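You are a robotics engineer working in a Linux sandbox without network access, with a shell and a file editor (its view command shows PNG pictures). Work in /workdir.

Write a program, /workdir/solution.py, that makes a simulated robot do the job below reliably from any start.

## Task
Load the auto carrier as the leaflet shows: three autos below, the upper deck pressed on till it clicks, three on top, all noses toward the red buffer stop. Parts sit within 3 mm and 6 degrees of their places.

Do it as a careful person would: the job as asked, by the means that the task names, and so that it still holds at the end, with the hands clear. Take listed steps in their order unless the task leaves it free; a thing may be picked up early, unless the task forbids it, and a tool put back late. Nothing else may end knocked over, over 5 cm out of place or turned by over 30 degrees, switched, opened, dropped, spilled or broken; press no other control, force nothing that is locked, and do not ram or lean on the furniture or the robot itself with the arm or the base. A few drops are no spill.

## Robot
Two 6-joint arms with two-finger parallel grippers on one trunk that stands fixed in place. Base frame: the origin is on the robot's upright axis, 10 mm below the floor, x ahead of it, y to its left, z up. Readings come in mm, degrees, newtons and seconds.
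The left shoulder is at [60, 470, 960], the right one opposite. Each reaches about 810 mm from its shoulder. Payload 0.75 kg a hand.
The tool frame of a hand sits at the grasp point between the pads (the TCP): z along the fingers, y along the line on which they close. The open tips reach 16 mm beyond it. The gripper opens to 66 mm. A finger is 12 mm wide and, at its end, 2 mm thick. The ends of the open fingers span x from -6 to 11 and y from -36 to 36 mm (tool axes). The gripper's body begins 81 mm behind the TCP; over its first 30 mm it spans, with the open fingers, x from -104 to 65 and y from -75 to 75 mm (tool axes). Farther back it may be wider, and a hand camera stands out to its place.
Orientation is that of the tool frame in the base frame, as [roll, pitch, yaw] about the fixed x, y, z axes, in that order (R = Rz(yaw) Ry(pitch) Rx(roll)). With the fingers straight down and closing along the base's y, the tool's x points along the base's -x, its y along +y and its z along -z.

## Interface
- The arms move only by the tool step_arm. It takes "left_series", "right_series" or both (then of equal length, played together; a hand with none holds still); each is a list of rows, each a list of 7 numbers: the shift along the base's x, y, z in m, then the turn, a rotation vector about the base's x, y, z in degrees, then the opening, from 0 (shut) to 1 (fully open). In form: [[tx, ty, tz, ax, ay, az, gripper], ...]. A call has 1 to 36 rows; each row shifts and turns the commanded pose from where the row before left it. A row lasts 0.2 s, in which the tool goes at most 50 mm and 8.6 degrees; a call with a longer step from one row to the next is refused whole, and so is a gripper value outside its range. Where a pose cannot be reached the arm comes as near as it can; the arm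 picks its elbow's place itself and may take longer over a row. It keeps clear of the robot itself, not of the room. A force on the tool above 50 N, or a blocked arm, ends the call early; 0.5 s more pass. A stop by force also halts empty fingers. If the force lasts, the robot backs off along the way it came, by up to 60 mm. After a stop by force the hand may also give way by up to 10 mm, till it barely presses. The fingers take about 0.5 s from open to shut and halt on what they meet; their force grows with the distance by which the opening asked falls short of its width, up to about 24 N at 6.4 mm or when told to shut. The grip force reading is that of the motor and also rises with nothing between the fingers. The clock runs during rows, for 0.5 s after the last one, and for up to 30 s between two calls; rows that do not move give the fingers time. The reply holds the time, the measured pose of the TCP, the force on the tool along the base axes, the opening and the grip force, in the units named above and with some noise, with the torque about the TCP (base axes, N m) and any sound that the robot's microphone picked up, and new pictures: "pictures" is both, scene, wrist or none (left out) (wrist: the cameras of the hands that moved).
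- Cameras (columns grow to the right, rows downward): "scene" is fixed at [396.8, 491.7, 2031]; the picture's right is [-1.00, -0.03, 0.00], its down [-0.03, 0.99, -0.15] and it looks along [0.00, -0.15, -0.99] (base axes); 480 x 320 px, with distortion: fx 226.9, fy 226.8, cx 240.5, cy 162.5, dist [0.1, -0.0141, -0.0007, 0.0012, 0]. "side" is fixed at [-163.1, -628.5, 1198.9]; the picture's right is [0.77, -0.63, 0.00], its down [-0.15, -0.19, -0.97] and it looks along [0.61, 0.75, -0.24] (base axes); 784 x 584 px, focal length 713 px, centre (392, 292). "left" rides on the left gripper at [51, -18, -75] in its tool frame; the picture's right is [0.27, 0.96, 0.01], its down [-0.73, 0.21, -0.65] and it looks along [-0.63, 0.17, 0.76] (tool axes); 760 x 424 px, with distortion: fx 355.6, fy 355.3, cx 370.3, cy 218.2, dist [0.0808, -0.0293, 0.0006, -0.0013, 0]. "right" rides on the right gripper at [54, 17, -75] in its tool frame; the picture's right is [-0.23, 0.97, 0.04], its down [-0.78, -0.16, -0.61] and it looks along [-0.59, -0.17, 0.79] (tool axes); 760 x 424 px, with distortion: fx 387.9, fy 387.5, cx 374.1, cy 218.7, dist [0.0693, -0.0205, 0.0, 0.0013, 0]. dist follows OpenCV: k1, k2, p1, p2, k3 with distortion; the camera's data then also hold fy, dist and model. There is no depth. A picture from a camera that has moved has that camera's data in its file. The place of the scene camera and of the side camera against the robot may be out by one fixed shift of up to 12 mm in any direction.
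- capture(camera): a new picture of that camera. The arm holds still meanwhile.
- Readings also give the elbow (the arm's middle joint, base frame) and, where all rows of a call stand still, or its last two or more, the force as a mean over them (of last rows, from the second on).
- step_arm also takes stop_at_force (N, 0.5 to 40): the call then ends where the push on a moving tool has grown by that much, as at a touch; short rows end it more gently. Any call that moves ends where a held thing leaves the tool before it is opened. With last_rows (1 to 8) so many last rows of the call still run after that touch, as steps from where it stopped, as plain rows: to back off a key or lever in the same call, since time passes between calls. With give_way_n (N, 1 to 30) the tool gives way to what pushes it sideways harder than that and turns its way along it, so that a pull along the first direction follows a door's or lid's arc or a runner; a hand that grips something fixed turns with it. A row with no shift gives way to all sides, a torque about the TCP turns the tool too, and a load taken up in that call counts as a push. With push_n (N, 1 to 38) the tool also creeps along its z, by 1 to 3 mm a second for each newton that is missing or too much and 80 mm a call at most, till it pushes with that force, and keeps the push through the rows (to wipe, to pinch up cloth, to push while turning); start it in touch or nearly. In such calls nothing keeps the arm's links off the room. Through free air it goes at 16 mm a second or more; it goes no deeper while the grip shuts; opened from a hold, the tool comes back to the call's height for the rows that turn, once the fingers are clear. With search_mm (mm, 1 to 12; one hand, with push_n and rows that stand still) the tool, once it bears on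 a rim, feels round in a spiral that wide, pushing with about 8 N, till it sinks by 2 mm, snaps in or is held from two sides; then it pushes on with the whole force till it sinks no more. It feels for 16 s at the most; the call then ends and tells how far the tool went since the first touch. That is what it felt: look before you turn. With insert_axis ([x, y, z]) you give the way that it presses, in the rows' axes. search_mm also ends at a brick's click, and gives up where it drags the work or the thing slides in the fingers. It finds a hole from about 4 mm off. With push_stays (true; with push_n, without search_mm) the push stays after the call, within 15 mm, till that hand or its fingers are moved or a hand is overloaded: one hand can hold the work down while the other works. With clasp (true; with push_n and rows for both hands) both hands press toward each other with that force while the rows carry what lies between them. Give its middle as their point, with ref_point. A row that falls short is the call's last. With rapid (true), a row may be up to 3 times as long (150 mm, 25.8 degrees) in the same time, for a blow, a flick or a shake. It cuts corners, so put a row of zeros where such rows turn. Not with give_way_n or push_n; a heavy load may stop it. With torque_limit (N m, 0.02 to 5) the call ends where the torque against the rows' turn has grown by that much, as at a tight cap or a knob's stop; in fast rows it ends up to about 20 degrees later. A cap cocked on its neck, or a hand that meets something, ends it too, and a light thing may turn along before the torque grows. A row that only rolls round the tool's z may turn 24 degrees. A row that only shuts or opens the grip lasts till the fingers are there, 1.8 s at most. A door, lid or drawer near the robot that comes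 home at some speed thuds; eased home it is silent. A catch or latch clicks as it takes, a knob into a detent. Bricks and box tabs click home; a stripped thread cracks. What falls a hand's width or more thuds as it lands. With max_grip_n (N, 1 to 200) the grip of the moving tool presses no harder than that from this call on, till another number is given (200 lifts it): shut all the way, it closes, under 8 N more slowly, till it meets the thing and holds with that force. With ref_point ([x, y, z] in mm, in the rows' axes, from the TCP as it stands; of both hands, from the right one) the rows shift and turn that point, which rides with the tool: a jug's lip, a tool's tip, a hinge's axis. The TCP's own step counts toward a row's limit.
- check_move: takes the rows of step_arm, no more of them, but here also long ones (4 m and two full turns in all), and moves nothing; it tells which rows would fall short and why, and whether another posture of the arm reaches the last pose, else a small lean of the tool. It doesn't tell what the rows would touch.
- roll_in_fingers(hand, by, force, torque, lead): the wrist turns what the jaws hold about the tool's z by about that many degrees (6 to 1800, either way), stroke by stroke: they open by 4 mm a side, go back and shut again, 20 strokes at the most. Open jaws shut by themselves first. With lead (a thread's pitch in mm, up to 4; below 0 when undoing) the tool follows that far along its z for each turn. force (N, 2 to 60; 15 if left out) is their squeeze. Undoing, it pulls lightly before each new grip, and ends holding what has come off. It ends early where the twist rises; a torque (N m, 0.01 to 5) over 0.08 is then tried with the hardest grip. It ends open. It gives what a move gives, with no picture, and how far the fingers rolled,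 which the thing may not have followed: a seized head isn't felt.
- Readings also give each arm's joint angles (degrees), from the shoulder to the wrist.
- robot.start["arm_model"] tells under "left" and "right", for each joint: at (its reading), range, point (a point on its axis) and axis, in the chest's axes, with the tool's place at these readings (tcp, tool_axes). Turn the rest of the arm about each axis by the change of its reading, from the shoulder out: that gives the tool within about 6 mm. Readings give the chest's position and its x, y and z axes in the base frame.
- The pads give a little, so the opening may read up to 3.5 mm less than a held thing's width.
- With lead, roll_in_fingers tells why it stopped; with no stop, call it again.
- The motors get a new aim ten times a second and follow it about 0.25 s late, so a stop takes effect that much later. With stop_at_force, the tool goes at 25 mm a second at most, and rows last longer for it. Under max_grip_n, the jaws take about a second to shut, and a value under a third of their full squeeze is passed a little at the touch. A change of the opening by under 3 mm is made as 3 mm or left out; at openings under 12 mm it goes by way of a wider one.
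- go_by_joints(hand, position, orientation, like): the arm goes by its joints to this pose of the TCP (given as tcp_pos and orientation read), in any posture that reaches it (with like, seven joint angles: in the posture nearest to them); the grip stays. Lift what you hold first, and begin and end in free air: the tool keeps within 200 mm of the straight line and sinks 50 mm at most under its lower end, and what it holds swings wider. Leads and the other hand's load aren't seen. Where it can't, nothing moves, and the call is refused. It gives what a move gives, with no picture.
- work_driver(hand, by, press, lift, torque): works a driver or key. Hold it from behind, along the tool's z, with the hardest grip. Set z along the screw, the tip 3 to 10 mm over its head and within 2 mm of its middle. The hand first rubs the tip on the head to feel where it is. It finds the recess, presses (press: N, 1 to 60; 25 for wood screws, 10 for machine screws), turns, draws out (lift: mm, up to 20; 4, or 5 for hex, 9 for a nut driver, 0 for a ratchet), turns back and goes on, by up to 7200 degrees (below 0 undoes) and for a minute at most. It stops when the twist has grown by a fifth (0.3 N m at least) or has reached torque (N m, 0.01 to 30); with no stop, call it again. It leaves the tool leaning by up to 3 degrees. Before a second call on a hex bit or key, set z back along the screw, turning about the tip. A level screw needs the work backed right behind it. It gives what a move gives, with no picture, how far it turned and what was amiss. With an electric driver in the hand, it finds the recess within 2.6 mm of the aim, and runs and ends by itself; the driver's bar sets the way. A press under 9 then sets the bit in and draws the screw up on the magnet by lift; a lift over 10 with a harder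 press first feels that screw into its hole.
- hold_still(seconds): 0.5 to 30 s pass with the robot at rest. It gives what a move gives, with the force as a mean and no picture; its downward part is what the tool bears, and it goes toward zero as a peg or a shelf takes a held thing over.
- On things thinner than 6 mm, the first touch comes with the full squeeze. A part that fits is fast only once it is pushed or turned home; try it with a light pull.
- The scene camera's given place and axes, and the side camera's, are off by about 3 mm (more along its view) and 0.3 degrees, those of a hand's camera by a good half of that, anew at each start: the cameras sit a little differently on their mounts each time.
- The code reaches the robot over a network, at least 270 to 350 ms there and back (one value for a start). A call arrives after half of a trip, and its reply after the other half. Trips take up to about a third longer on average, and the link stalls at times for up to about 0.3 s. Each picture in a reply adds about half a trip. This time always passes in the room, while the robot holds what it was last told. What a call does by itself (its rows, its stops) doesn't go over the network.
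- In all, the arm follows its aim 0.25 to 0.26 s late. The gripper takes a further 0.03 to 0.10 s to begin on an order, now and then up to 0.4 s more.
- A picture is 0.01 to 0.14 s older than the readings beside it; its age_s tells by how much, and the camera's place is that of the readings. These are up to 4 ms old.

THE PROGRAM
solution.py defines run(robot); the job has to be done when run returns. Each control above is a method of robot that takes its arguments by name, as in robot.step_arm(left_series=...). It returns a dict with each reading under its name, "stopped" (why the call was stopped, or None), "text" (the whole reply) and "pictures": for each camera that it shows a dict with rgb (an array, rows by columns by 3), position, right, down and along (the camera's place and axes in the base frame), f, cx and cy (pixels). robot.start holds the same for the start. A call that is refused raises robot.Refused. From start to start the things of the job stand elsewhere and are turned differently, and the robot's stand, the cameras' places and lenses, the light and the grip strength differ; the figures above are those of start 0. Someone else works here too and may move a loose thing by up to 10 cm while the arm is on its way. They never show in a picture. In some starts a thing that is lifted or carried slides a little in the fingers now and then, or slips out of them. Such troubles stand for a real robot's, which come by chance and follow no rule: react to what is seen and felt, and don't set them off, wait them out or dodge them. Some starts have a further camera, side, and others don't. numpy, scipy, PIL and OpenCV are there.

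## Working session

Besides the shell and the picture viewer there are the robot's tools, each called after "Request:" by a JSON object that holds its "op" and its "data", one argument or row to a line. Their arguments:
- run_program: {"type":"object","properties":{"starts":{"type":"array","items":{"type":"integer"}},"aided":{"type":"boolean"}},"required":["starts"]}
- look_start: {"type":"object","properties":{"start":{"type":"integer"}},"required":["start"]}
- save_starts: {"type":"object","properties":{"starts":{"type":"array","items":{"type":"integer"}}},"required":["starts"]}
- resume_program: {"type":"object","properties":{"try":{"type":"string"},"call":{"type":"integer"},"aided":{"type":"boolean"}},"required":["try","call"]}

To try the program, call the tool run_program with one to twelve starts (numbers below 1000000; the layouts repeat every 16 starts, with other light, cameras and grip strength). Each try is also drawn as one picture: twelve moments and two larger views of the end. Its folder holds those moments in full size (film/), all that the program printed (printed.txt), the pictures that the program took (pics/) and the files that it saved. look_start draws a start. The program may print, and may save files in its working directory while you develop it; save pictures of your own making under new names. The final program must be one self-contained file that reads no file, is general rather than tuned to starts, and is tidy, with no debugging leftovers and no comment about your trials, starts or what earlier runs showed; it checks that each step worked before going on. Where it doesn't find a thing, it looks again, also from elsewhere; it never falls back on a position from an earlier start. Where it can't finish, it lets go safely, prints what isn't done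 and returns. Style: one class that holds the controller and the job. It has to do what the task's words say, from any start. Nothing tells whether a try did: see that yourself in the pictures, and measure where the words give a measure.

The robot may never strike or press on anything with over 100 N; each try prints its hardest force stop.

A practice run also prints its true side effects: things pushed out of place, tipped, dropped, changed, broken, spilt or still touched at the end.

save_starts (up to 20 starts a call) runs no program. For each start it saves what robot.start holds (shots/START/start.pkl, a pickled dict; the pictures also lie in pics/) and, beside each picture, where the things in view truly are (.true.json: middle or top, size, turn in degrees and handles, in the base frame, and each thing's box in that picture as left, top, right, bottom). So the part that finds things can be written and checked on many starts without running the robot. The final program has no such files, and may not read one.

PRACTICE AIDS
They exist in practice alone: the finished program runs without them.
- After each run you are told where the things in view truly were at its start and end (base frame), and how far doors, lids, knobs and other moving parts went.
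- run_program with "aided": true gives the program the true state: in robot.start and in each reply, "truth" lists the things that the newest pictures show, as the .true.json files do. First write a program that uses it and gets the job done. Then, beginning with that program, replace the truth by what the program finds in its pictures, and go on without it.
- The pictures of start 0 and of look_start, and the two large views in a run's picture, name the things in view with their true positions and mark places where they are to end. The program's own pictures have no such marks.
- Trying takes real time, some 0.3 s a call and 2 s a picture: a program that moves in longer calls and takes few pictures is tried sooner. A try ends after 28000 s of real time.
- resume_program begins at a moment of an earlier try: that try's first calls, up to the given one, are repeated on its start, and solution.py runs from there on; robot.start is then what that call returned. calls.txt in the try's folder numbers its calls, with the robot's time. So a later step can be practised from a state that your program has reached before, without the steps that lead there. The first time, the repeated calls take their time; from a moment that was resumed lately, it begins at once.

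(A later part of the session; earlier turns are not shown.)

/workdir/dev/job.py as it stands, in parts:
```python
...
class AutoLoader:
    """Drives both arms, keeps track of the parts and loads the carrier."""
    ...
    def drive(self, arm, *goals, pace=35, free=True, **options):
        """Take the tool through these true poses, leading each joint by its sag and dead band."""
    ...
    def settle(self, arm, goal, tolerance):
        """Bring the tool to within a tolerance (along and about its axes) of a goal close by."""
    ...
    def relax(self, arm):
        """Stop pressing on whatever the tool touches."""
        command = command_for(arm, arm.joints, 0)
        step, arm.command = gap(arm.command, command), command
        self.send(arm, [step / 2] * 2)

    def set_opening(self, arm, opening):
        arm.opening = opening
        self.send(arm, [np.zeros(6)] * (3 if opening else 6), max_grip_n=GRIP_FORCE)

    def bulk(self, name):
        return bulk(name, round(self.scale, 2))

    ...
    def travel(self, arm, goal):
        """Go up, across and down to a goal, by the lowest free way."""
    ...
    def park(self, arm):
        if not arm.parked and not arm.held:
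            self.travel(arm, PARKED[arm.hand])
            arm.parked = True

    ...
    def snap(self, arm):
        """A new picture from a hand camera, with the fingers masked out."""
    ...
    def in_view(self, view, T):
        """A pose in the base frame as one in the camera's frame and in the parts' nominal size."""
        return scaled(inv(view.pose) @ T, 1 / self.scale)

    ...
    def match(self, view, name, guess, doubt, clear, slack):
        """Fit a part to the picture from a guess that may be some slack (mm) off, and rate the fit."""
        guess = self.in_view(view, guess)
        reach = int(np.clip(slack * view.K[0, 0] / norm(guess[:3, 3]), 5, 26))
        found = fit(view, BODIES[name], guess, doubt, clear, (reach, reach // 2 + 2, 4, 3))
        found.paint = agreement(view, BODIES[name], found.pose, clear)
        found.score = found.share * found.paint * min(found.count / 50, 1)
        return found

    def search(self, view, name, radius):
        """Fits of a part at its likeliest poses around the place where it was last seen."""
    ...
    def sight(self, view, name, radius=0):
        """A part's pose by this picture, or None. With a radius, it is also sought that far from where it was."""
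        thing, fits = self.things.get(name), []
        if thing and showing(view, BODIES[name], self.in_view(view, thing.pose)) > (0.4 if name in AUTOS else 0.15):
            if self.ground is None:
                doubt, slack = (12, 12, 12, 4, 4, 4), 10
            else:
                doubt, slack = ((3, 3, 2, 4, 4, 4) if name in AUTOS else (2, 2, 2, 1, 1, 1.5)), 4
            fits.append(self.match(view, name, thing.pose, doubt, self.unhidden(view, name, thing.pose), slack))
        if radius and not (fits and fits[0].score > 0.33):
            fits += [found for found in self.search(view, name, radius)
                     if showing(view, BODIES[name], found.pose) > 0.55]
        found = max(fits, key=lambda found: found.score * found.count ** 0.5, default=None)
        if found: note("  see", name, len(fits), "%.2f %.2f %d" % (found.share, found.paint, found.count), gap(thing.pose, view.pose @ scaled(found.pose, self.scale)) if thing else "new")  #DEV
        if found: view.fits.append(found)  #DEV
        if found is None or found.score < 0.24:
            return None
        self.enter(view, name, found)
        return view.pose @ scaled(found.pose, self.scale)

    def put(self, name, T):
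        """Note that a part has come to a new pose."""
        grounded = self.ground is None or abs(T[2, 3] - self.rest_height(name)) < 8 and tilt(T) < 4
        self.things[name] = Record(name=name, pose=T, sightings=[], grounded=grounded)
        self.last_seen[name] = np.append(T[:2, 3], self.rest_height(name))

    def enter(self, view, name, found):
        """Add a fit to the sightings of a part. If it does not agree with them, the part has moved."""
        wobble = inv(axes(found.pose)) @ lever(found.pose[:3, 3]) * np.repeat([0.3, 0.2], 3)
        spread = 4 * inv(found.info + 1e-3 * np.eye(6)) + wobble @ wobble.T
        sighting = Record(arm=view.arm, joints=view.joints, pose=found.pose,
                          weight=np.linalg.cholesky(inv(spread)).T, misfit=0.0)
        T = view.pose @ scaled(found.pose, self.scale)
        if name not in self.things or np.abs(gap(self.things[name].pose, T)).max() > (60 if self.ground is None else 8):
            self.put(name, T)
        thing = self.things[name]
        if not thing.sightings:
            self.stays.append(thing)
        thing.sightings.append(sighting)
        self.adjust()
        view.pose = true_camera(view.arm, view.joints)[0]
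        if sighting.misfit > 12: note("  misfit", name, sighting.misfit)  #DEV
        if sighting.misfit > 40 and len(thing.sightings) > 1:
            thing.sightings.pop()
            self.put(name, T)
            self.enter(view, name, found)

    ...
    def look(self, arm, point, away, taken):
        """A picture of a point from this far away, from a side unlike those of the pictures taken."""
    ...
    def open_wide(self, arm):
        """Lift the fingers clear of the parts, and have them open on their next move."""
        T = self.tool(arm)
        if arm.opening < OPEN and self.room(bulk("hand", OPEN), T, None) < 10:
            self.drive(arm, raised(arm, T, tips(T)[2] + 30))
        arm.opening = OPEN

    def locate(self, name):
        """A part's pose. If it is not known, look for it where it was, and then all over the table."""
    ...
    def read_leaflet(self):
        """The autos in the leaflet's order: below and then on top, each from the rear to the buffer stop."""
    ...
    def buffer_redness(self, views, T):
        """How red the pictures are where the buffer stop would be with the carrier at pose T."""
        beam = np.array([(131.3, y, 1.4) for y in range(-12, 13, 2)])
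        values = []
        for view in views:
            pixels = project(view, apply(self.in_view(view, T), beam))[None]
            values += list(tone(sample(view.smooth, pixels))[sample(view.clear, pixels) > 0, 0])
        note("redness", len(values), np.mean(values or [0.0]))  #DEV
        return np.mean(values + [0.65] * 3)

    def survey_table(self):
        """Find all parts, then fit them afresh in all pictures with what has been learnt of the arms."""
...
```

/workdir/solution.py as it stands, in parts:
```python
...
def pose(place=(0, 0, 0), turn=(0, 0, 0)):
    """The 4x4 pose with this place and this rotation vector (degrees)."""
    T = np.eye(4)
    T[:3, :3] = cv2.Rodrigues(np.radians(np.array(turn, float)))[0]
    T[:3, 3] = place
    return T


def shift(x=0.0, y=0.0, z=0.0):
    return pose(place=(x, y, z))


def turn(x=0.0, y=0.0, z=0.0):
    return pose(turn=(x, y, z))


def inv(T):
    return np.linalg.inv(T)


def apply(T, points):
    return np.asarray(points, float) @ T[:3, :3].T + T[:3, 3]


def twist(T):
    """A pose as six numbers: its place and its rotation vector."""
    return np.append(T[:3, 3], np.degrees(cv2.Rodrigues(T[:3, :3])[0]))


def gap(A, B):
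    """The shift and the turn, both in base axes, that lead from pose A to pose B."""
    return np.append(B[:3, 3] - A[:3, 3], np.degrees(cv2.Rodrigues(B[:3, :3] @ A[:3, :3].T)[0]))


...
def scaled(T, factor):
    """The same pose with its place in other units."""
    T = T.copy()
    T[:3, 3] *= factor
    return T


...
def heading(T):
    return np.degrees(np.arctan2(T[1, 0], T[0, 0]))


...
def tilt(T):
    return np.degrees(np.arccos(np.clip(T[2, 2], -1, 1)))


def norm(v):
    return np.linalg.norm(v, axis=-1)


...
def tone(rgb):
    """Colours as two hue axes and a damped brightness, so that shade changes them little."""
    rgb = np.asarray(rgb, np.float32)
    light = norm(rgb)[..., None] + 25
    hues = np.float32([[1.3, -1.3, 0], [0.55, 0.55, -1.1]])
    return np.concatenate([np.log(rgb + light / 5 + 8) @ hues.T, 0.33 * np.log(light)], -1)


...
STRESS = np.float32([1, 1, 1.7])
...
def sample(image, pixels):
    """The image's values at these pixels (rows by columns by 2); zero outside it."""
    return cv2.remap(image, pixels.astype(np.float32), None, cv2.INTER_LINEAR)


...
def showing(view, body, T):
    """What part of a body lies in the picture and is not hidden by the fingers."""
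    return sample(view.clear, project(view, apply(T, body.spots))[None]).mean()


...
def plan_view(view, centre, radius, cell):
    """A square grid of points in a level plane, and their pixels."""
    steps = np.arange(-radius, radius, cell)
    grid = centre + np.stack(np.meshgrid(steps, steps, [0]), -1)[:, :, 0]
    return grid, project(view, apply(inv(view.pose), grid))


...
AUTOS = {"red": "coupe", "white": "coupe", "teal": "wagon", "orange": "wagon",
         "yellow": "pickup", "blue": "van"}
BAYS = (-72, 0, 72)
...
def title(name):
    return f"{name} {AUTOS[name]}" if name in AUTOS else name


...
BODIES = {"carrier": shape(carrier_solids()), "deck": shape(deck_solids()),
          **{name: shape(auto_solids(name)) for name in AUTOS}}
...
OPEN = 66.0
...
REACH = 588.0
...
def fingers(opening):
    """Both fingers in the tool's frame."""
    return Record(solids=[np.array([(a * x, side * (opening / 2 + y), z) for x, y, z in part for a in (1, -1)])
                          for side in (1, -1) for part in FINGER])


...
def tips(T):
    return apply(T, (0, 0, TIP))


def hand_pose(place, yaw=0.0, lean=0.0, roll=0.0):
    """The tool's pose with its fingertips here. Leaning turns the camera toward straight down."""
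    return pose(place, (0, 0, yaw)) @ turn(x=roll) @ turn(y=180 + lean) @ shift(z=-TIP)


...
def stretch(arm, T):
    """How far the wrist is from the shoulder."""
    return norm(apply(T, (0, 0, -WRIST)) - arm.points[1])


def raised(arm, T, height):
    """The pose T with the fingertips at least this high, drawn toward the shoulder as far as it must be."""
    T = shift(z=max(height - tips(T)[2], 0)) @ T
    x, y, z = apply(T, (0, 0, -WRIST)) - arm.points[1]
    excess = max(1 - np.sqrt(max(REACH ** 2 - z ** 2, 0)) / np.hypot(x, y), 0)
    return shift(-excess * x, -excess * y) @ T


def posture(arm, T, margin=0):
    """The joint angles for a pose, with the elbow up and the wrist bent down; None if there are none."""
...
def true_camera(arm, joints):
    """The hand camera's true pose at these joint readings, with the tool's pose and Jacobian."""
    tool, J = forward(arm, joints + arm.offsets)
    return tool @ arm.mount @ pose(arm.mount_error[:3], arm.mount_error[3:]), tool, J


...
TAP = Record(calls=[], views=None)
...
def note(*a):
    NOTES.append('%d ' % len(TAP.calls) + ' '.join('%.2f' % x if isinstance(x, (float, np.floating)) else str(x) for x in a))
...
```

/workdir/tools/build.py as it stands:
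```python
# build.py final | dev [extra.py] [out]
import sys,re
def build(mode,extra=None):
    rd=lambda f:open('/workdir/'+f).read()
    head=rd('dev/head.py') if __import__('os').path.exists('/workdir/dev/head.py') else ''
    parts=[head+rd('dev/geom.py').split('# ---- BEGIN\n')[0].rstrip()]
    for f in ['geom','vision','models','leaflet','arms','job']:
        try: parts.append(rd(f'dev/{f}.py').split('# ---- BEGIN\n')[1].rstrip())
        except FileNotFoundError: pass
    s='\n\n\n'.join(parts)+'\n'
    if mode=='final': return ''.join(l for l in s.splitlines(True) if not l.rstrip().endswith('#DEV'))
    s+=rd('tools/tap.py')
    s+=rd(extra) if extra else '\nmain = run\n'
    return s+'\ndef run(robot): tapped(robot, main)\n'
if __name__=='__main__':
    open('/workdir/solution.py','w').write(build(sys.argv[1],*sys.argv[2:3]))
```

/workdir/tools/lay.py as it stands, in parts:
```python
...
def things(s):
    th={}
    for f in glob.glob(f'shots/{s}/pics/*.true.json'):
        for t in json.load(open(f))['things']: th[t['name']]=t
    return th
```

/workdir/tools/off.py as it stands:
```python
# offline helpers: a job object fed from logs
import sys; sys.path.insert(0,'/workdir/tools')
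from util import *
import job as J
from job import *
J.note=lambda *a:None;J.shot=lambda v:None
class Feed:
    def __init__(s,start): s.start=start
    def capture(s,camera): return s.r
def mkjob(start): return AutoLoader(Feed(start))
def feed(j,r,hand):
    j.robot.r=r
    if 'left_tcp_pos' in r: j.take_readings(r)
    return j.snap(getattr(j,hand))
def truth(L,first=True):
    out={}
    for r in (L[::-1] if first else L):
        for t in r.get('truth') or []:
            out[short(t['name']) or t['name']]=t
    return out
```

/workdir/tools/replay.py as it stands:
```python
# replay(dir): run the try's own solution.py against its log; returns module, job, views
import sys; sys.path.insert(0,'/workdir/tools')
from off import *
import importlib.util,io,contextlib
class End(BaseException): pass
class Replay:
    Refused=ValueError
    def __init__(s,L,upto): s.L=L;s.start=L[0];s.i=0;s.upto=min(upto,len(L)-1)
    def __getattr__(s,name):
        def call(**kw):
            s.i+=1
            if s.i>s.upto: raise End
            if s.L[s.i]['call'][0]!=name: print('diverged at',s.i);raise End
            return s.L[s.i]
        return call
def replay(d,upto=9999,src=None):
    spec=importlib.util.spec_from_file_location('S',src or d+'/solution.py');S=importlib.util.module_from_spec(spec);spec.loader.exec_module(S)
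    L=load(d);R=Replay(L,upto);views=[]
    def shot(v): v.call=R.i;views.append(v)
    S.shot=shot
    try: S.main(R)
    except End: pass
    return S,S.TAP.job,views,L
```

View /workdir/view/a.png

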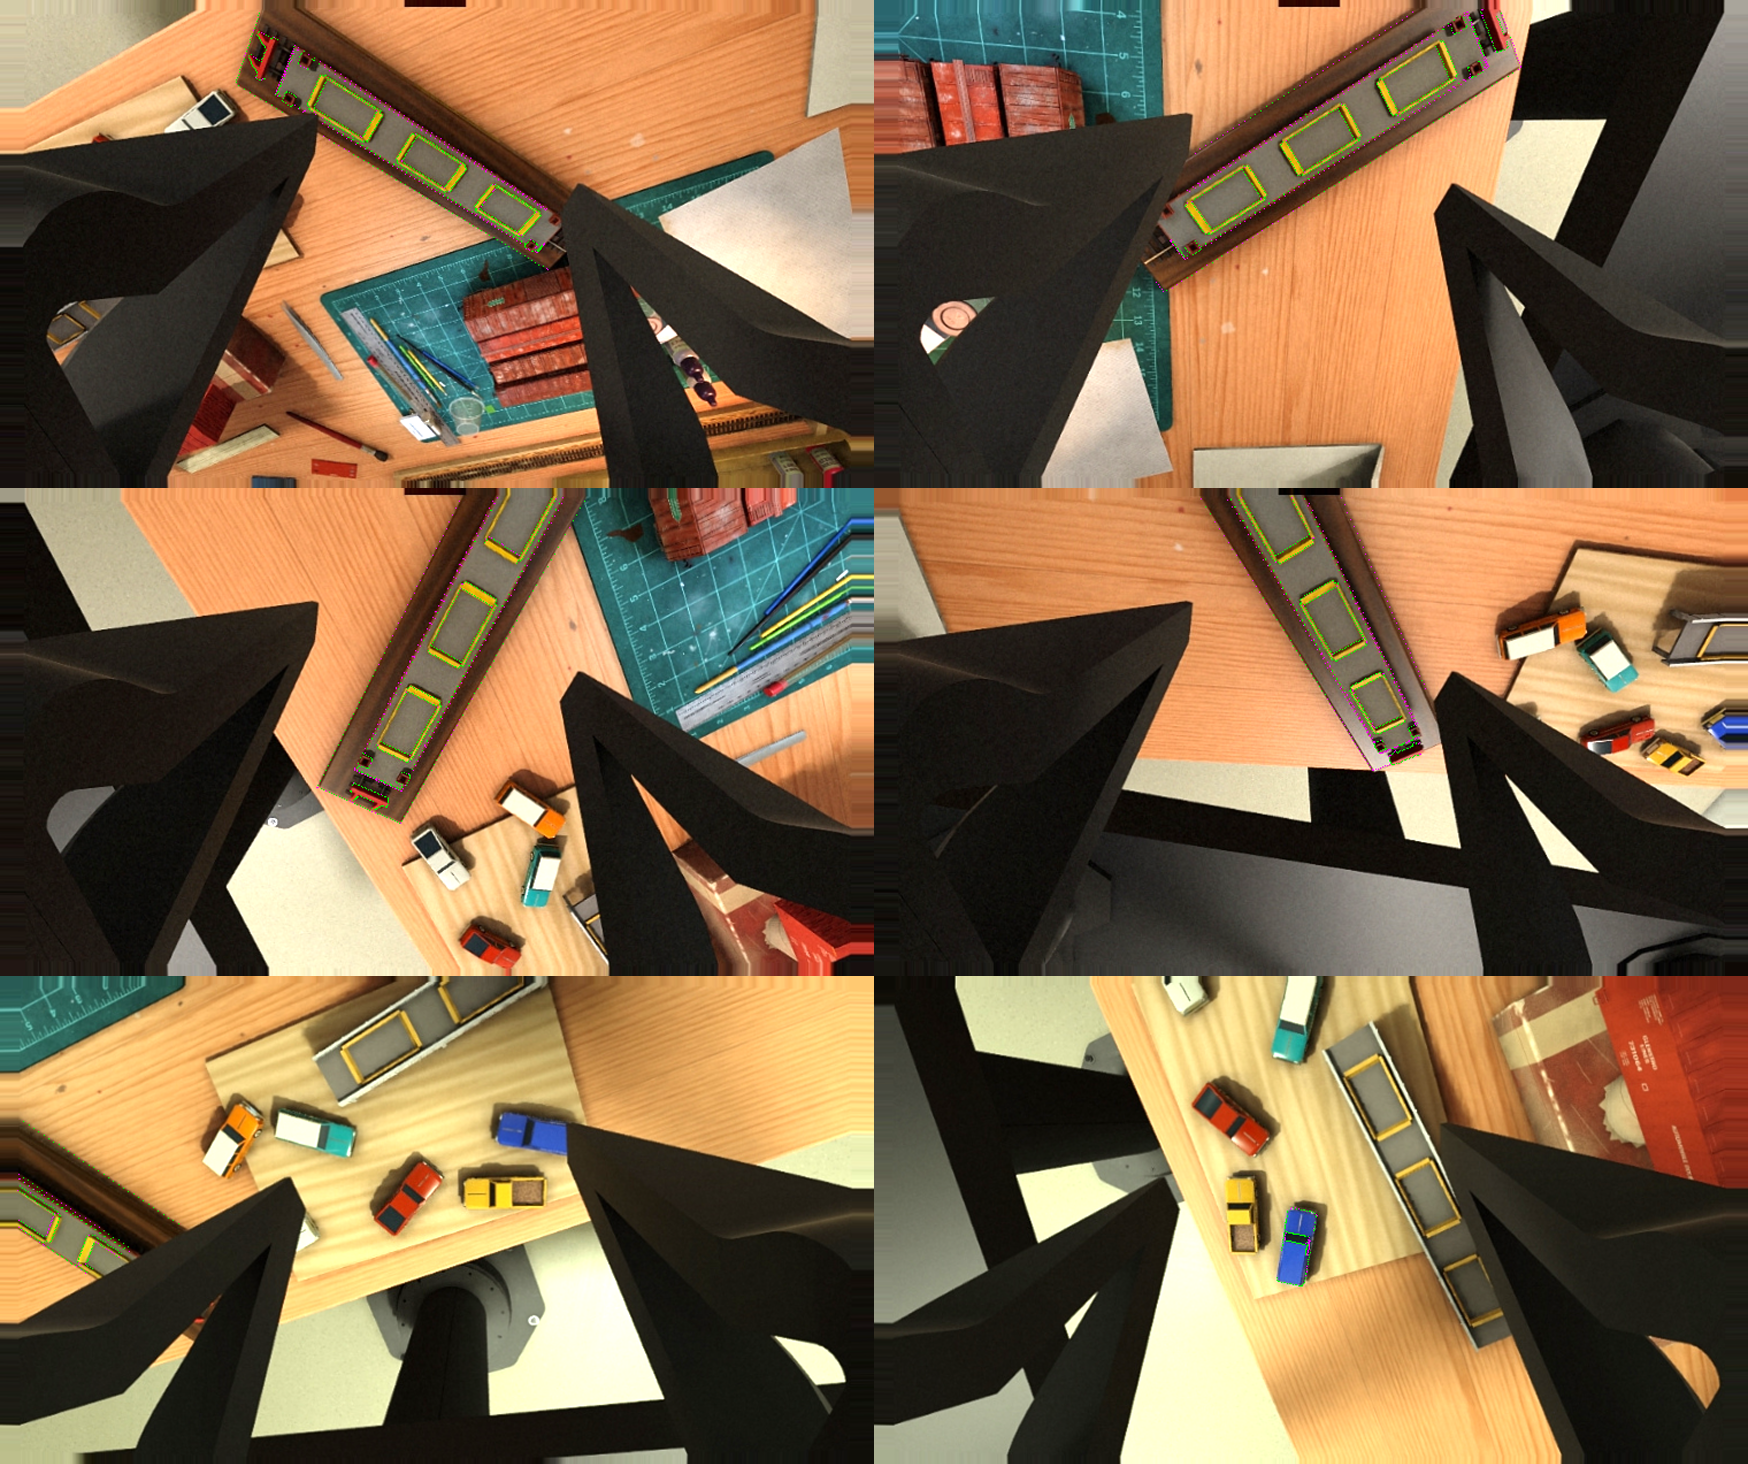

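```bash
cd /workdir && export OMP_NUM_THREADS=1 OPENBLAS_NUM_THREADS=1 && python3 - <<'E'
s=open('dev/job.py').read()
s=s.replace("        spread = 4 * inv(","        spread = (12 if name == \"carrier\" else 3) * inv(")
s=s.replace("if radius and not (fits and fits[0].score > 0.33):","if radius and not (self.ground is None and fits and fits[0].score > 0.35):")
s=s.replace("if sighting.misfit > 40 and len(thing.sightings) > 1:","if sighting.misfit > 40 and len(thing.sightings) > 1 and found.shown > 0.5 * (name not in AUTOS):")
s=s.replace("""            fits += [found for found in self.search(view, name, radius)
                     if showing(view, BODIES[name], found.pose) > 0.55]""","""            fits += [found for found in self.search(view, name, radius) if found.shown > 0.55]""")
s=s.replace("        found.score = found.share","        found.shown = showing(view, BODIES[name], found.pose)\n        found.score = found.share")
s=s.replace('''        for view in views:
            self.sight(view, "carrier")
''','''        for view, name in product(views, self.things):
            wanted = name == "carrier" or view.arm is self.left
            if wanted and showing(view, BODIES[name], self.in_view(view, self.things[name].pose)) > 0.6:
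                self.sight(view, name)
''')
s+='''
    # ---------------------------------------------------------- planning

    def grips(self, name, offsets):
        """Ways to hold a part, as (cost, the tool's pose in the part's frame)."""
        height = (4.0 if name in AUTOS else 16.5) * self.scale
        for flip, lean, offset in product((180, 0), range(-25, 36, 5), offsets):
            place = (offset, 0, height + 6 * abs(np.sin(np.radians(lean))))
            yield ((lean - 5) / 20) ** 2 + 0.3 * (flip == 0), turn(z=flip) @ hand_pose(place, 0, lean)

    def within_reach(self, arm, T, grip):
        """The least roll about a part's length that brings a grip on it within reach, and what that costs."""
        for roll in sorted(range(-16, 17, 2), key=abs):
            reach = stretch(arm, shift(z=30) @ T @ turn(x=roll) @ grip)
            if reach < REACH - 4:
                return roll, (roll / 4) ** 2 + (max(reach - 520, 0) / 60) ** 2
        return 0, np.inf

    def plan(self, arm, name, jobs):
        """The best of these jobs that the arm can do, or None. Each is (cost, grip, the part's poses)."""
        rated = []
        for cost, grip, poses in jobs:
            rolls, strains = zip(*(self.within_reach(arm, T, grip) for T in poses))
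            rated.append(Record(cost=cost + sum(strains), grip=grip, poses=poses, rolls=rolls))
        hand = bulk("hand", round(self.width(name) + 12))
        best = None
        for job in sorted(rated, key=lambda job: job.cost):
            if job.cost >= (best.cost if best else 40):
                break
            for T, roll in zip(job.poses, job.rolls):
                tool = T @ turn(x=roll) @ job.grip
                room = self.room(hand, tool, name)
                job.cost += np.inf if room < -1 or posture(arm, tool, 3) is None else max(3 - room, 0) ** 2
            if job.cost < (best.cost if best else 40):
                best = job
        return best

    def plan_move(self, arm, name, source, target):
        """How an arm can carry a part from one pose to another, or None."""
        targets = [target] if name in AUTOS else [target, target @ turn(z=180)]
        return self.plan(arm, name, [(cost, grip, (source, T)) for cost, grip in self.grips(name, [0]) for T in targets])

    def width(self, name):
        return np.ptp(self.bulk(name).spots[:, 1])

    def plan_relay(self, name, target):
        """How the right arm can put an auto on a free, even spot from which the left one can load it."""
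        middle = np.array([400, -10, self.table + 3])
        view = self.look(self.right, middle, 330, [])
        for other in [other for other in self.things if other in AUTOS]:
            self.sight(view, other, 0 if other != name else 130)
        grid, pixels = plan_view(view, middle, 200, 2)
        tones = cv2.GaussianBlur(tone(sample(view.smooth, pixels)) * STRESS, (0, 0), 1.5)
        rough = norm(cv2.morphologyEx(tones, cv2.MORPH_GRADIENT, np.ones((3, 3))))
        rough[sample(view.clear, pixels) == 0] = 0.3
        rough[(grid[..., :2] @ self.ground[:, :2].T + self.ground[:, 2]).max(-1) > 20] = 9
        spots = []
        for yaw in range(0, 180, 30):
            footprint = np.zeros((41, 41), np.uint8)
            cv2.fillConvexPoly(footprint, np.int32(cv2.boxPoints(((20, 20), (34, 22), yaw)).round()), 1)
            costs = 25 * cv2.dilate(rough, footprint)[::6, ::6] + (norm(grid[::6, ::6] - middle) / 150) ** 2
            spots += [(cost, pose(place, (0, 0, yaw))) for cost, place in zip(costs.flat, grid[::6, ::6].reshape(-1, 3))]
        best, tried = None, []
        for cost, spot in sorted(spots, key=lambda spot: spot[0]):
            if cost > (best.cost if best else 40) or best and len(tried) > 15:
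                break
            if any(norm(gap(spot, T)) < 28 for T in tried) or self.room(self.bulk(name), spot, name) < 16:
                continue
            tried.append(spot)
            for T in (spot, spot @ turn(z=180)):
                second = self.plan_move(self.left, name, T, target)
                first = second and self.plan_move(self.right, name, self.things[name].pose, T)
                if first:
                    first.cost += cost + 2 * second.cost
                    best = min(best or first, first, key=lambda job: job.cost)
        self.rough = rough  #DEV
        if best is None:
            raise RuntimeError(f"there is no spot at which to hand on the {title(name)}")
        return best

    # ---------------------------------------------------------- handling

    def pick(self, arm, name, job):
        """Take hold of a part as planned, looking at it again on the way down."""
        note("pick", arm.hand, name, job.cost, job.rolls, twist(job.grip))  #DEV

        def above(T, height):
            pivot = shift(*tips(job.grip))
            lift = abs(np.radians(job.rolls[0])) * self.width(name) / 3
            return shift(z=height) @ T @ shift(z=lift) @ pivot @ turn(x=job.rolls[0]) @ inv(pivot) @ job.grip

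        def look_again(T, radius, slack):
            if self.sight(self.snap(arm), name, radius) is None:
                del self.things[name]
            elif np.abs(gap(T, self.things[name].pose)).max() < slack:
                return self.things[name].pose
            raise RuntimeError(f"the {title(name)} is not where it was")

        self.park(arm.other)
        self.open_wide(arm)
        self.travel(arm, above(job.poses[0], 45))
        T = look_again(job.poses[0], 150, 20)
        arm.opening = self.width(name) + 14
        self.drive(arm, above(T, 22), pace=12)
        T = look_again(T, 70, 8)
        self.drive(arm, above(T, 6), pace=12)
        self.settle(arm, above(T, 0), (2, 1.2, 0.8, 1.5, 2, 1.5))
        arm.hold = inv(self.tool(arm)) @ T
        self.set_opening(arm, 0)
        note("gripped", arm.width, self.width(name), twist(inv(arm.hold)))  #DEV
        if not -6 < arm.width - self.width(name) < 3:
            self.set_opening(arm, max(arm.width, self.width(name)) + 10)
            raise RuntimeError(f"the fingers missed the {title(name)}")
        arm.held = name
        middle = apply(arm.hold, tips(job.grip))
        arm.hold = shift(y=-middle[1]) @ arm.hold

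    def check_hold(self, view):
        """Measure how the part sits in the fingers."""
        arm = view.arm
        T = true_camera(arm, view.joints)[1] @ arm.hold
        fits = [self.match(view, arm.held, T, (3, 0.6, 2, 1.5, 5, 1), view.clear, 3)]
        if fits[0].score < 0.35:
            fits += [self.match(view, arm.held, T @ pose((x, 0, z), (0, pitch, 0)), (5, 0.6, 3, 1.5, 8, 1), view.clear, 5)
                     for x, z, pitch in product((-8, 0, 8), (0, -3), (-12, 0, 12))]
        found = max(fits, key=lambda found: found.score * found.count ** 0.5)
        view.fits.append(found)  #DEV
        change = inv(T) @ view.pose @ scaled(found.pose, self.scale)
        note("  hold", len(fits), "%.2f %.2f %d" % (found.share, found.paint, found.count), twist(change))  #DEV
        if found.score > 0.2:
            arm.hold = arm.hold @ change
            self.put(arm.held, T @ change)

    def let_go(self, arm):
        """Release the held part where it rests, and rise clear of it."""
        self.relax(arm)
        name, arm.held = arm.held, None
        self.set_opening(arm, self.width(name) + 13)
        self.drive(arm, raised(arm, self.tool(arm), tips(self.tool(arm))[2] + 28), pace=10)

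    def set_down(self, arm, spot, roll=0):
        """Put the held part on the table or the board, feeling for the ground."""
        name = arm.held

        def above(height):
            return shift(z=self.table + height - spot[2, 3]) @ spot @ turn(x=roll) @ inv(arm.hold)

        self.travel(arm, above(32))
        self.check_hold(self.snap(arm))
        self.drive(arm, above(13), pace=12)
        for height in (3, -3):
            self.drive(arm, above(height), pace=4, free=False)
            if gap(above(height), self.tool(arm))[2] > 2.2:
                break
        self.let_go(arm)
        self.inspect(arm, name)

    def inspect(self, arm, name, base=None):
        """Look at a part that has just been released. Gives its pose on its base, if it has one."""
        arm.opening = OPEN
        self.drive(arm, raised(arm, self.tool(arm), tips(self.tool(arm))[2] + 25))
        view = self.snap(arm)
        T = self.sight(view, name, 130)
        if T is None:
            del self.things[name]
            raise RuntimeError(f"the {title(name)} is not where it was put")
        if base:
            self.sight(view, base)

    def place(self, arm, base, seat, roll):
        """Lower the held part into its seat, given in the frame of its base, and release it."""
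        name = arm.held

        def above(B, height):
            return shift(z=height + abs(np.radians(roll)) * self.width(name) / 2) @ B @ seat @ turn(x=roll) @ inv(arm.hold)

        def look_again():
            view = self.snap(arm)
            self.check_hold(view)
            B = self.sight(view, base)
            return self.things[base].pose if B is None else B

        def miss(B):
            ends = np.array([(side * (17 if name in AUTOS else 108) * self.scale, 0, 0) for side in (1, -1)])
            off = apply(inv(B @ seat) @ self.tool(arm) @ arm.hold, ends) - ends
            note("  miss", off.ravel())  #DEV
            return np.abs(off[:, :2]).max(0)

        self.travel(arm, above(self.things[base].pose, 30))
        B = look_again()
        self.drive(arm, above(B, 12), pace=12)
        for attempt in range(6):
            self.settle(arm, above(B, 6.5), (1, 0.6, 1.5, 1, 1, 0.6))
            B = look_again()
            if np.any(miss(B) > np.multiply((1.5, 0.9), 1 + attempt / 5)) and attempt < 5:
                continue
            self.drive(arm, above(B, -0.5), pace=4, free=False)
            if np.all(miss(B) < (2.2, 1.6)):
                break
        self.let_go(arm)
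        self.inspect(arm, name, base)

    # ------------------------------------------------------------- steps

    def seated(self, name, base, seat):
        off = twist(inv(self.things[base].pose @ seat) @ self.things[name].pose)
        if norm(off[:3]) < 30: note("seated?", name, off)  #DEV
        return norm(off[:3]) < 2.3 and norm(off[3:]) < 5

    def load(self, name, base, seat):
        """Bring an auto into its seat, starting afresh from wherever it is after a setback."""
        for _ in range(8):
            try:
                source, target = self.locate(name), self.things[base].pose @ seat
                if self.seated(name, base, seat):
                    return
                job = self.plan_move(self.left, name, source, target)
                if job and (job.cost < 4 or source[1, 3] > 60):
                    self.pick(self.left, name, job)
                    self.place(self.left, base, seat, job.rolls[1])
                else:
                    job = self.plan_relay(name, target)
                    self.pick(self.right, name, job)
                    self.set_down(self.right, job.poses[1], job.rolls[1])
            except RuntimeError as setback:
                note("SETBACK", setback)  #DEV
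                if self.left.held or self.right.held: raise
        raise RuntimeError(f"the {title(name)} could not be loaded")
'''
open('dev/job.py','w').write(s)
E
cat > exp/low.py <<'E'
def main(robot):
    j = AutoLoader(robot); TAP.job = j
    order = j.read_leaflet()
    j.survey_table()
    note('final', j.scale, j.table)
    for n, t in j.things.items(): note('thing', n, t.pose[:3, 3], heading(t.pose), tilt(t.pose), np.array([s.misfit for s in t.sightings]))
    for n, x in zip(order, BAYS):
        j.load(n, 'carrier', shift(x * j.scale))
E
python3 tools/build.py dev exp/low.py && python3 - <<'E'
import sys; sys.path.insert(0,'/workdir/tools')
from replay import *
S,j,V,L=replay('runs/009_start0',src='solution.py')
print('\n'.join(n[:150] for n in S.NOTES if n.startswith('0 thing') or 'misfit' in n or 'final' in n or 'pick' in n))
for n in AUTOS:
    t=time.time();p=j.plan_move(j.left,n,j.things[n].pose,j.things['carrier'].pose);print(n,p and (p.cost,p.rolls,twist(p.grip)),time.time()-t)
j.look=lambda *a:V[-1]
t=time.time();p=j.plan_relay('red',j.things['carrier'].pose);print(p.cost,p.rolls,twist(p.poses[1]),time.time()-t)
E
```

```text
0 final 1.07 812.59
0 thing carrier [453.1  218.71 853.21] -134.32 0.76 [0.54 1.13 0.36 4.55 1.22]
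0 thing deck [ 541.39 -155.98  819.61] -71.50 0.12 [0.6  1.28 1.09 0.66 0.37]
0 thing red [409.27 -77.58 818.22] -50.12 0.56 [1.28 0.96 1.43 4.59 2.63 2.12 1.29]
0 thing teal [471.35 -16.46 816.89] -115.45 0.45 [1.12 2.37 1.67 4.66 0.68 2.39]
0 thing orange [477.56  50.29 815.58] -50.22 8.37 [0.38 2.15 0.95 1.34 4.46]
0 thing yellow [ 401.85 -151.42  818.42] 81.34 0.39 [0.57 1.62 1.77 4.92 0.69 0.26]
0 thing blue [ 439.4  -182.16  818.14] 69.40 0.17 [2.24 0.87 0.11 0.15]
0 thing white [390.46  31.27 816.59] -69.41 6.77 [0.48 0.57 1.84]
0 pick left red 1.76 (0, 0) [ -6.76   0.    21.3  175.73  -0.    38.96]
red (np.float64(1.6286915983504588), (0, 0), array([ -6.76,   0.  ,  21.3 , 175.73,  -0.  ,  38.96])) 0.011911153793334961
white (0.0, (0, 0), array([ -1.39,   0.  ,  20.73, 179.83,  -0.  ,   7.85])) 0.007178068161010742
teal (np.float64(10.342227658797492), (12, 0), array([ -4.14,   0.  ,  21.27, 178.46,  -0.  ,  23.49])) 0.024838924407958984
orange (0.25, (0, 0), array([ -4.14,   0.  ,  21.27, 178.46,  -0.  ,  23.49])) 0.011460542678833008
yellow None 0.010878324508666992
blue None 0.010796785354614258
18.767582732919255 (0, 0) [368.   -30.   815.59   0.     0.   120.  ] 5.192867994308472
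```

Request:
{"op": "run_program", "data": {
  "starts": [0,1,6],
  "aided": true
}}

```text
start 0: the program ran to its end; ended at 282 s after 93 calls; force stops 0; side effects: none; picture: runs/010_start0/film.png
truly, at the start (base frame, mm): auto carrier middle [455.0, 221.0, 833.0], turned -134.0 degrees; red model coupe middle [410.0, -77.0, 824.0], turned -50.0 degrees; teal model wagon middle [473.0, -16.0, 824.0], turned -115.0 degrees; yellow model pickup middle [403.0, -151.0, 824.0], turned 82.0 degrees; blue model van middle [441.0, -182.0, 824.0], turned 70.0 degrees; white model coupe middle [391.0, 33.0, 822.0], turned -70.0 degrees; orange model wagon middle [478.0, 52.0, 822.0], turned -50.0 degrees; upper deck middle [544.0, -156.0, 830.0], turned -71.0 degrees; board of autos middle [468.0, -82.0, 813.0], turned -81.0 degrees; sliding door of the long model boxcar middle [603.0, 300.0, 842.0], slid to 0.0 (shut 0.0, open 24.0); model auto transporter middle [681.0, -150.0, 910.0], turned -74.0 degrees; long model boxcar middle [619.0, 303.0, 838.0], turned -79.0 degrees
truly, at the end (base frame, mm): auto carrier middle [455.0, 221.0, 833.0], turned -134.0 degrees; red model coupe middle [508.0, 275.0, 859.0], turned -134.0 degrees; teal model wagon middle [432.0, 56.0, 822.0], turned -46.0 degrees; yellow model pickup middle [403.0, -151.0, 824.0], turned 82.0 degrees; blue model van middle [441.0, -182.0, 824.0], turned 70.0 degrees; white model coupe middle [391.0, 33.0, 822.0], turned -70.0 degrees; orange model wagon middle [478.0, 52.0, 822.0], turned -50.0 degrees; upper deck middle [544.0, -156.0, 830.0], turned -71.0 degrees; board of autos middle [468.0, -82.0, 813.0], turned -81.0 degrees; model auto transporter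 middle [681.0, -150.0, 910.0], turned -74.0 degrees; tweezer leg middle [661.0, 26.0, 814.0], turned to -0.0 degrees (shut 0.0, open 3.0); painting stand middle [681.0, -150.0, 871.0], turned -74.0 degrees; steel tweezers middle [668.0, 27.0, 811.0], turned -172.0 degrees; sliding door of the long model boxcar middle [603.0, 300.0, 842.0], slid to 0.0 (shut 0.0, open 24.0); long model boxcar middle [619.0, 303.0, 838.0], turned -79.0 degrees; brake end truck of the long model boxcar middle [606.0, 365.0, 819.0], turned to 0.0 degrees (shut -15.0, open 15.0)
truly, parts that move: sliding door of the long model boxcar slides from 0 (shut) to 24 (open) mm: 0 at the start, 0 to 0 on the way, 0 at the end; plain end truck of the long model boxcar turns from -15 (shut) to 15 (open) degrees: 0 at the start, 0 to 0 on the way, 0 at the end; brake end truck of the long model boxcar turns from -15 (shut) to 15 (open) degrees: 0 at the start, 0 to 0 on the way, 0 at the end; tweezer leg turns from 0 (shut) to 3 (open) degrees: -0 at the start, -0 to -0 on the way, -0 at the end
Traceback (most recent call last):
  File "solution.py", line 1427, in tapped
    try: main(t)
         ~~~~^^^
  File "solution.py", line 1439, in main
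    j.load(n, 'carrier', shift(x * j.scale))
    ~~~~~~^^^^^^^^^^^^^^^^^^^^^^^^^^^^^^^^^^
  File "solution.py", line 1397, in load
    raise RuntimeError(f"the {title(name)} could not be loaded")
RuntimeError: the teal wagon could not be loaded

calls 93 pics 30 real 264 cpu 93

start 1: the program ran to its end; ended at 238 s after 109 calls; force stops 0; side effects: none; picture: runs/010_start1/film.png
truly, at the start (base frame, mm): auto carrier middle [538.0, 337.0, 824.0], turned -103.0 degrees; red model coupe middle [411.0, -3.0, 819.0], turned -16.0 degrees; orange model wagon middle [432.0, 76.0, 819.0], turned 78.0 degrees; yellow model pickup middle [384.0, 60.0, 819.0], turned 95.0 degrees; blue model van middle [379.0, -56.0, 819.0], turned 66.0 degrees; white model coupe middle [411.0, -155.0, 819.0], turned -172.0 degrees; teal model wagon middle [453.0, -122.0, 819.0], turned -15.0 degrees; upper deck middle [500.0, 0.0, 823.0], turned 93.0 degrees; board of autos middle [439.0, -27.0, 808.0], turned -85.0 degrees; model auto transporter middle [608.0, -166.0, 898.0], turned -104.0 degrees; sliding door of the long model boxcar middle [655.0, 284.0, 838.0], slid to 0.0 (shut 0.0, open 25.0); long model boxcar middle [671.0, 282.0, 834.0], turned -97.0 degrees; painting stand middle [608.0, -166.0, 862.0], turned -104.0 degrees; plain end truck of the long model boxcar middle [664.0, 219.0, 815.0], turned to 0.0 degrees (shut -15.0, open 15.0); brake end truck of the long model boxcar middle [679.0, 346.0, 815.0], turned to -0.0 degrees (shut -15.0, open 15.0); roofwalk model boxcar middle [706.0, 263.0, 834.0], turned -97.0 degrees
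truly, at the end (base frame, mm): auto carrier middle [535.0, 337.0, 824.0], turned -104.0 degrees; red model coupe middle [551.0, 403.0, 846.0], turned -104.0 degrees; orange model wagon middle [535.0, 337.0, 846.0], turned -104.0 degrees; yellow model pickup middle [519.0, 272.0, 846.0], turned -103.0 degrees; blue model van middle [379.0, -56.0, 819.0], turned 66.0 degrees; white model coupe middle [411.0, -155.0, 819.0], turned -172.0 degrees; teal model wagon middle [453.0, -122.0, 819.0], turned -15.0 degrees; upper deck middle [500.0, 0.0, 823.0], turned 93.0 degrees; sliding door of the long model boxcar middle [655.0, 284.0, 838.0], slid to 0.0 (shut 0.0, open 25.0); long model boxcar middle [671.0, 282.0, 834.0], turned -97.0 degrees; roofwalk model boxcar middle [706.0, 263.0, 834.0], turned -97.0 degrees; heavily chipped model boxcar middle [743.0, 259.0, 834.0], turned -97.0 degrees; green craft mat middle [756.0, 263.0, 807.0], turned -97.0 degrees; paint-stained mixing cup middle [757.0, 360.0, 825.0], turned -97.0 degrees; lightly chipped model boxcar middle [783.0, 253.0, 834.0], turned -99.0 degrees; black liner brush middle [745.0, 124.0, 811.0], turned 14.0 degrees
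truly, parts that move: sliding door of the long model boxcar slides from 0 (shut) to 25 (open) mm: 0 at the start, 0 to 0 on the way, 0 at the end; plain end truck of the long model boxcar turns from -15 (shut) to 15 (open) degrees: 0 at the start, 0 to 0 on the way, 0 at the end; brake end truck of the long model boxcar turns from -15 (shut) to 15 (open) degrees: -0 at the start, -0 to -0 on the way, -0 at the end; tweezer leg turns from 0 (shut) to 3 (open) degrees: -0 at the start, -0 to -0 on the way, -0 at the end; outer plain end wheelset of the long model boxcar turns from 0 (shut) to 360 (open) degrees: 0 at the start, 0 to 0 on the way, 0 at the end; outer plain end wheelset of the roofwalk model box turns from 0 (shut) to 360 (open) degrees: 0 at the start, 0 to 0 on the way, 0 at the end; outer brake end wheelset of the long model boxcar turns from 0 (shut) to 360 (open) degrees: 0 at the start, 0 to 0 on the way, 0 at the end; inner brake end wheelset of the long model boxcar turns from 0 (shut) to 360 (open) degrees: 0 at the start, 0 to 0 on the way, 0 at the end
calls 109 pics 30 real 195 cpu 35

start 6: the program ran to its end; ended at 474 s after 233 calls; force stops 0; side effects: none; picture: runs/010_start6/film.png
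truly, at the start (base frame, mm): auto carrier middle [417.0, 370.0, 819.0], turned -152.0 degrees; red model coupe middle [495.0, -68.0, 813.0], turned 77.0 degrees; teal model wagon middle [415.0, -118.0, 811.0], turned -14.0 degrees; yellow model pickup middle [498.0, -133.0, 813.0], turned -163.0 degrees; blue model van middle [448.0, 44.0, 813.0], turned -150.0 degrees; white model coupe middle [512.0, 41.0, 813.0], turned 72.0 degrees; orange model wagon middle [437.0, -56.0, 813.0], turned -177.0 degrees; upper deck middle [567.0, -37.0, 817.0], turned 93.0 degrees; board of autos middle [504.0, -60.0, 802.0], turned -93.0 degrees; sliding door of the long model boxcar middle [591.0, 372.0, 832.0], slid to -0.0 (shut 0.0, open 25.0); long model boxcar middle [606.0, 375.0, 829.0], turned -77.0 degrees; model auto transporter middle [695.0, -176.0, 893.0], turned -106.0 degrees; plain end truck of the long model boxcar middle [621.0, 311.0, 809.0], turned to 0.0 degrees (shut -15.0, open 15.0); outer plain end wheelset of the long model boxcar middle [623.0, 302.0, 808.0], turned to 0.0 degrees (shut 0.0, open 360.0); tweezer leg middle [690.0, 47.0, 804.0], turned to -0.0 degrees (shut 0.0, open 3.0); roofwalk model boxcar middle [646.0, 369.0, 828.0], turned -78.0 degrees
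truly, at the end (base frame, mm): auto carrier middle [417.0, 370.0, 819.0], turned -152.0 degrees; red model coupe middle [477.0, 402.0, 842.0], turned -152.0 degrees; teal model wagon middle [417.0, 370.0, 842.0], turned -152.0 degrees; yellow model pickup middle [356.0, 338.0, 841.0], turned -152.0 degrees; blue model van middle [447.0, 43.0, 813.0], turned -149.0 degrees; white model coupe middle [512.0, 41.0, 813.0], turned 72.0 degrees; orange model wagon middle [437.0, -57.0, 813.0], turned -177.0 degrees; upper deck middle [567.0, -38.0, 817.0], turned 93.0 degrees; sliding door of the long model boxcar middle [591.0, 372.0, 832.0], slid to -0.0 (shut 0.0, open 25.0); long model boxcar middle [606.0, 375.0, 829.0], turned -77.0 degrees; inner brake end wheelset of the long model boxcar middle [594.0, 430.0, 808.0], turned to 0.0 degrees (shut 0.0, open 360.0); brake end truck of the long model boxcar middle [592.0, 439.0, 809.0], turned to -0.0 degrees (shut -15.0, open 15.0); outer brake end wheelset of the long model boxcar middle [590.0, 448.0, 808.0], turned to 0.0 degrees (shut 0.0, open 360.0); inner plain end wheelset of the long model boxcar middle [619.0, 321.0, 808.0], turned to 0.0 degrees (shut 0.0, open 360.0); roofwalk model boxcar middle [646.0, 369.0, 828.0], turned -78.0 degrees; heavily chipped model boxcar middle [682.0, 377.0, 826.0], turned -78.0 degrees
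truly, parts that move: sliding door of the long model boxcar slides from 0 (shut) to 25 (open) mm: -0 at the start, -0 to -0 on the way, -0 at the end; plain end truck of the long model boxcar turns from -15 (shut) to 15 (open) degrees: 0 at the start, 0 to 0 on the way, 0 at the end; outer plain end wheelset of the long model boxcar turns from 0 (shut) to 360 (open) degrees: 0 at the start, 0 to 0 on the way, 0 at the end; tweezer leg turns from 0 (shut) to 3 (open) degrees: -0 at the start, -0 to -0 on the way, -0 at the end; brake end truck of the long model boxcar turns from -15 (shut) to 15 (open) degrees: -0 at the start, -0 to -0 on the way, -0 at the end; outer brake end wheelset of the long model boxcar turns from 0 (shut) to 360 (open) degrees: 0 at the start, 0 to 0 on the way, 0 at the end; inner plain end wheelset of the long model boxcar turns from 0 (shut) to 360 (open) degrees: 0 at the start, 0 to 0 on the way, 0 at the end; inner brake end wheelset of the long model boxcar turns from 0 (shut) to 360 (open) degrees: 0 at the start, 0 to 0 on the way, 0 at the end
Traceback (most recent call last):
  File "solution.py", line 1427, in tapped
    try: main(t)
         ~~~~^^^
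  File "solution.py", line 1439, in main
    j.load(n, 'carrier', shift(x * j.scale))
    ~~~~~~^^^^^^^^^^^^^^^^^^^^^^^^^^^^^^^^^^
  File "solution.py", line 1397, in load
    raise RuntimeError(f"the {title(name)} could not be loaded")
RuntimeError: the yellow pickup could not be loaded

calls 233 pics 74 real 402 cpu 67
```

```bash
cd /workdir && sed -n '/final/,$p' runs/010_start0/notes.txt | grep -v thing | cut -c1-130 | awk '$1<=75' | sed 's/  */ /g'; grep SETB runs/010_start*/notes.txt
```

```text
26 final 1.07 812.46
26 pick left red 1.79 (0, 0) [ -6.76 0. 21.31 175.73 -0. 38.96]
27 drive right 15 [ 290. -320. 1056.] err [ 0.11 1.32 5.33 0.57 -0.46 0.66]
28 drive left 29 [405.4 -72.67 884.38] err [-0.88 3.1 -2.1 0.12 0.53 0.26]
29 see red 3 0.73 0.67 311 [ 1.33 -1.04 -1.02 1. 1.69 -0.3 ]
30 drive left 2 [407.17 -74.32 861.08] err [ 1.35 0.57 0.48 0.12 -0.2 0.17]
31 see red 3 0.76 0.60 331 [-0.27 0.02 -0.71 0.13 1.71 -0.18]
32 drive left 2 [407.73 -74.61 845. ] err [-0.95 0.4 -3.12 0.42 0.14 -0.1 ]
33 drive left 1 [407.73 -74.61 839. ] err [-0.2 -1.17 0.62 -0.06 0.12 0.03]
34 gripped 21.90 23.33 [ -6. -0.91 21.94 175.63 0.08 38.88]
36 drive left 51 [512.43 277.68 906.47] err [ 0.67 3.55 1.71 0.61 -0.24 0.31]
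37 hold 1 0.68 0.57 145 [ 0.72 -0.53 -3.14 -1. -1.08 -0.93]
37 see carrier 1 0.70 0.85 65 [ 0.34 1.28 -1.57 -0.81 -0.18 0.07]
38 drive left 2 [511.92 279.12 889.39] err [ 2.47 -0.67 1.5 0.28 -0.22 -0.01]
39 drive left 1 [511.92 279.12 883.89] err [-0.49 -0.19 0.64 -0.07 0.11 -0.03]
40 hold 1 0.68 0.59 147 [ 0.08 -0.05 -0.02 -1.68 0.22 0.53]
40 see carrier 1 0.70 0.86 85 [ 0.49 0.21 -1.08 -0.21 -0.48 -0.01]
40 miss [ 0.2 -0.27 6.81 0.2 -0.66 6.59]
41 drive left 2 [511.49 279.44 877.02] err [-0.23 0.59 0.75 -0.34 0.41 -0.04]
41 miss [-0.03 -0.62 0.48 -0.03 -0.59 0.14]
44 drive left 3 [511.47 279.94 905.66] err [-2.75 0.3 -9.06 0.2 1.23 -0.27]
45 drive left 1 [508.72 280.24 921.6 ] err [-0.73 0.37 2.08 0.09 0.02 -0.03]
46 see red 7 0.62 0.62 309 [ 0.7 -0.14 1.52 1.75 -1.62 0.29]
46 see carrier 1 0.68 0.79 256 [ 0.18 0.07 0.42 -0.4 -0.21 -0.02]
46 seated? red [-0.59 0.07 1.21 0.33 2.16 0.2 ]
47 drive left 11 [ 290. 300. 1116.] err [-0.14 0.16 -0.27 -0.32 -0.11 -0.18]
48 drive right 12 [ 362.68 -71.94 1040.03] err [-0.59 -0.87 -1.68 -0.33 0.3 -0.1 ]
49 see red 1 0.54 0.38 77 [ 1.03 -1.42 -1. -0.47 0.48 -0.77]
49 see teal 5 0.74 0.60 219 [ 1.47 0.64 -0.86 0.91 -0.47 0.9 ]
49 see orange 1 0.86 0.53 258 [ 0.67 -0.37 -0.07 -0.74 0.4 -0.39]
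49 see white 1 0.79 0.66 230 [ 0.5 -0.16 -0.59 0.23 0.1 0.24]
49 pick right teal 10.44 (2, 0) [ 2.78 0. 21.09 0. -170. 0. ]
50 drive right 31 [472.27 -19.79 882.27] err [-0.04 -0.51 -1.18 -0.06 -0.11 0.44]
51 see teal 5 0.72 0.56 383 [-0.32 -0.69 0.75 -0.57 0.85 -0.35]
52 drive right 2 [472.13 -19.86 860.32] err [-0.16 -0.39 -5.17 -0.25 0.06 0.01]
53 see teal 5 0.72 0.43 336 [ 0.05 -0.7 -0.16 -1.31 -0.38 -0.11]
54 drive right 1 [472.16 -20.02 844.94] err [ 1.59 -0.28 -2.56 -0.27 0.09 0.06]
55 drive right 1 [472.16 -20.02 838.94] err [ 0.88 0.88 -0.57 0.01 -0.04 -0. ]
56 gripped 21.90 23.33 [ 1.6 -0.13 20.78 0.26 -169.95 -3.02]
57 drive right 8 [403.45 -55.6 865.46] err [-0.41 -2.01 2.21 0.47 -0.03 -0.05]
58 hold 19 0.67 0.28 185 [-0.6 -0.05 1.62 1.06 -0.1 -0.26]
59 drive right 2 [403.45 -55.6 846.46] err [ 0.3 -2.42 -2.05 -0.4 0.01 -0.09]
60 drive right 3 [403.45 -55.6 836.46] err [ 1.02 1.18 0.51 0.21 -0.18 0.12]
61 drive right 2 [403.45 -55.6 830.46] err [ 1.66 3.12 6.6 0.81 -0.39 -0.1 ]
64 drive right 3 [405.81 -51.35 865.19] err [-0.31 -1.13 -4.16 -0.13 -0.03 0. ]
65 drive right 1 [405.5 -52.49 886.02] err [ 1.17 1.16 -0.66 -0.03 -0.03 -0.02]
66 see teal 5 0.70 0.58 382 [-0.75 0.5 1.08 -1.28 0.31 -0.23]
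66 pick left teal 1.31 (0, 0) [ -5.47 0. 21.37 177.27 -0. 31.26]
67 drive right 20 [ 290. -320. 1056.] err [ 0.71 2.51 8.98 0.98 -0.9 0.2 ]
68 drive left 20 [405.46 -43.54 883.92] err [-2.93 0.58 1.48 0.19 0.1 -0.51]
69 see teal 9 0.73 0.57 375 [-0.31 -0.11 -0.81 0.09 -1.46 0.22]
70 drive left 3 [404.75 -43.21 860.92] err [ 0.47 -0.31 -1.28 -0.15 -0.06 0.19]
71 see teal 8 0.71 0.47 315 [-0.15 -0.1 0.3 0.32 0.19 0.26]
72 drive left 2 [404.74 -43.34 845.09] err [ 1.17 0.3 0.66 0.04 -0.23 -0.16]
73 drive left 1 [404.74 -43.34 839.09] err [ 0.68 -0.32 1.84 0.05 -0.23 -0.12]
74 drive left 1 [404.74 -43.34 839.09] err [-0.29 -0.67 2.03 -0.13 0.06 -0.11]
75 drive left 1 [404.74 -43.34 839.09] err [-0.71 0.4 -2.23 -0.01 0.06 0.14]

runs/010_start0/notes.txt:78 SETBACK the teal wagon is not in the fingers
runs/010_start0/notes.txt:83 SETBACK there is no spot at which to hand on the teal wagon
runs/010_start0/notes.txt:85 SETBACK there is no spot at which to hand on the teal wagon
runs/010_start0/notes.txt:87 SETBACK there is no spot at which to hand on the teal wagon
runs/010_start0/notes.txt:89 SETBACK there is no spot at which to hand on the teal wagon
runs/010_start0/notes.txt:91 SETBACK there is no spot at which to hand on the teal wagon
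runs/010_start0/notes.txt:93 SETBACK there is no spot at which to hand on the teal wagon
runs/010_start1/notes.txt:37 SETBACK something holds the left hand back
runs/010_start1/notes.txt:89 SETBACK the fingers missed the orange wagon
runs/010_start6/notes.txt:144 SETBACK the yellow pickup is not where it was
runs/010_start6/notes.txt:157 SETBACK the yellow pickup is not to be seen
runs/010_start6/notes.txt:166 SETBACK the yellow pickup is not where it was
runs/010_start6/notes.txt:174 SETBACK the yellow pickup is not where it was
runs/010_start6/notes.txt:182 SETBACK the yellow pickup is not where it was
runs/010_start6/notes.txt:190 SETBACK the yellow pickup is not where it was
```

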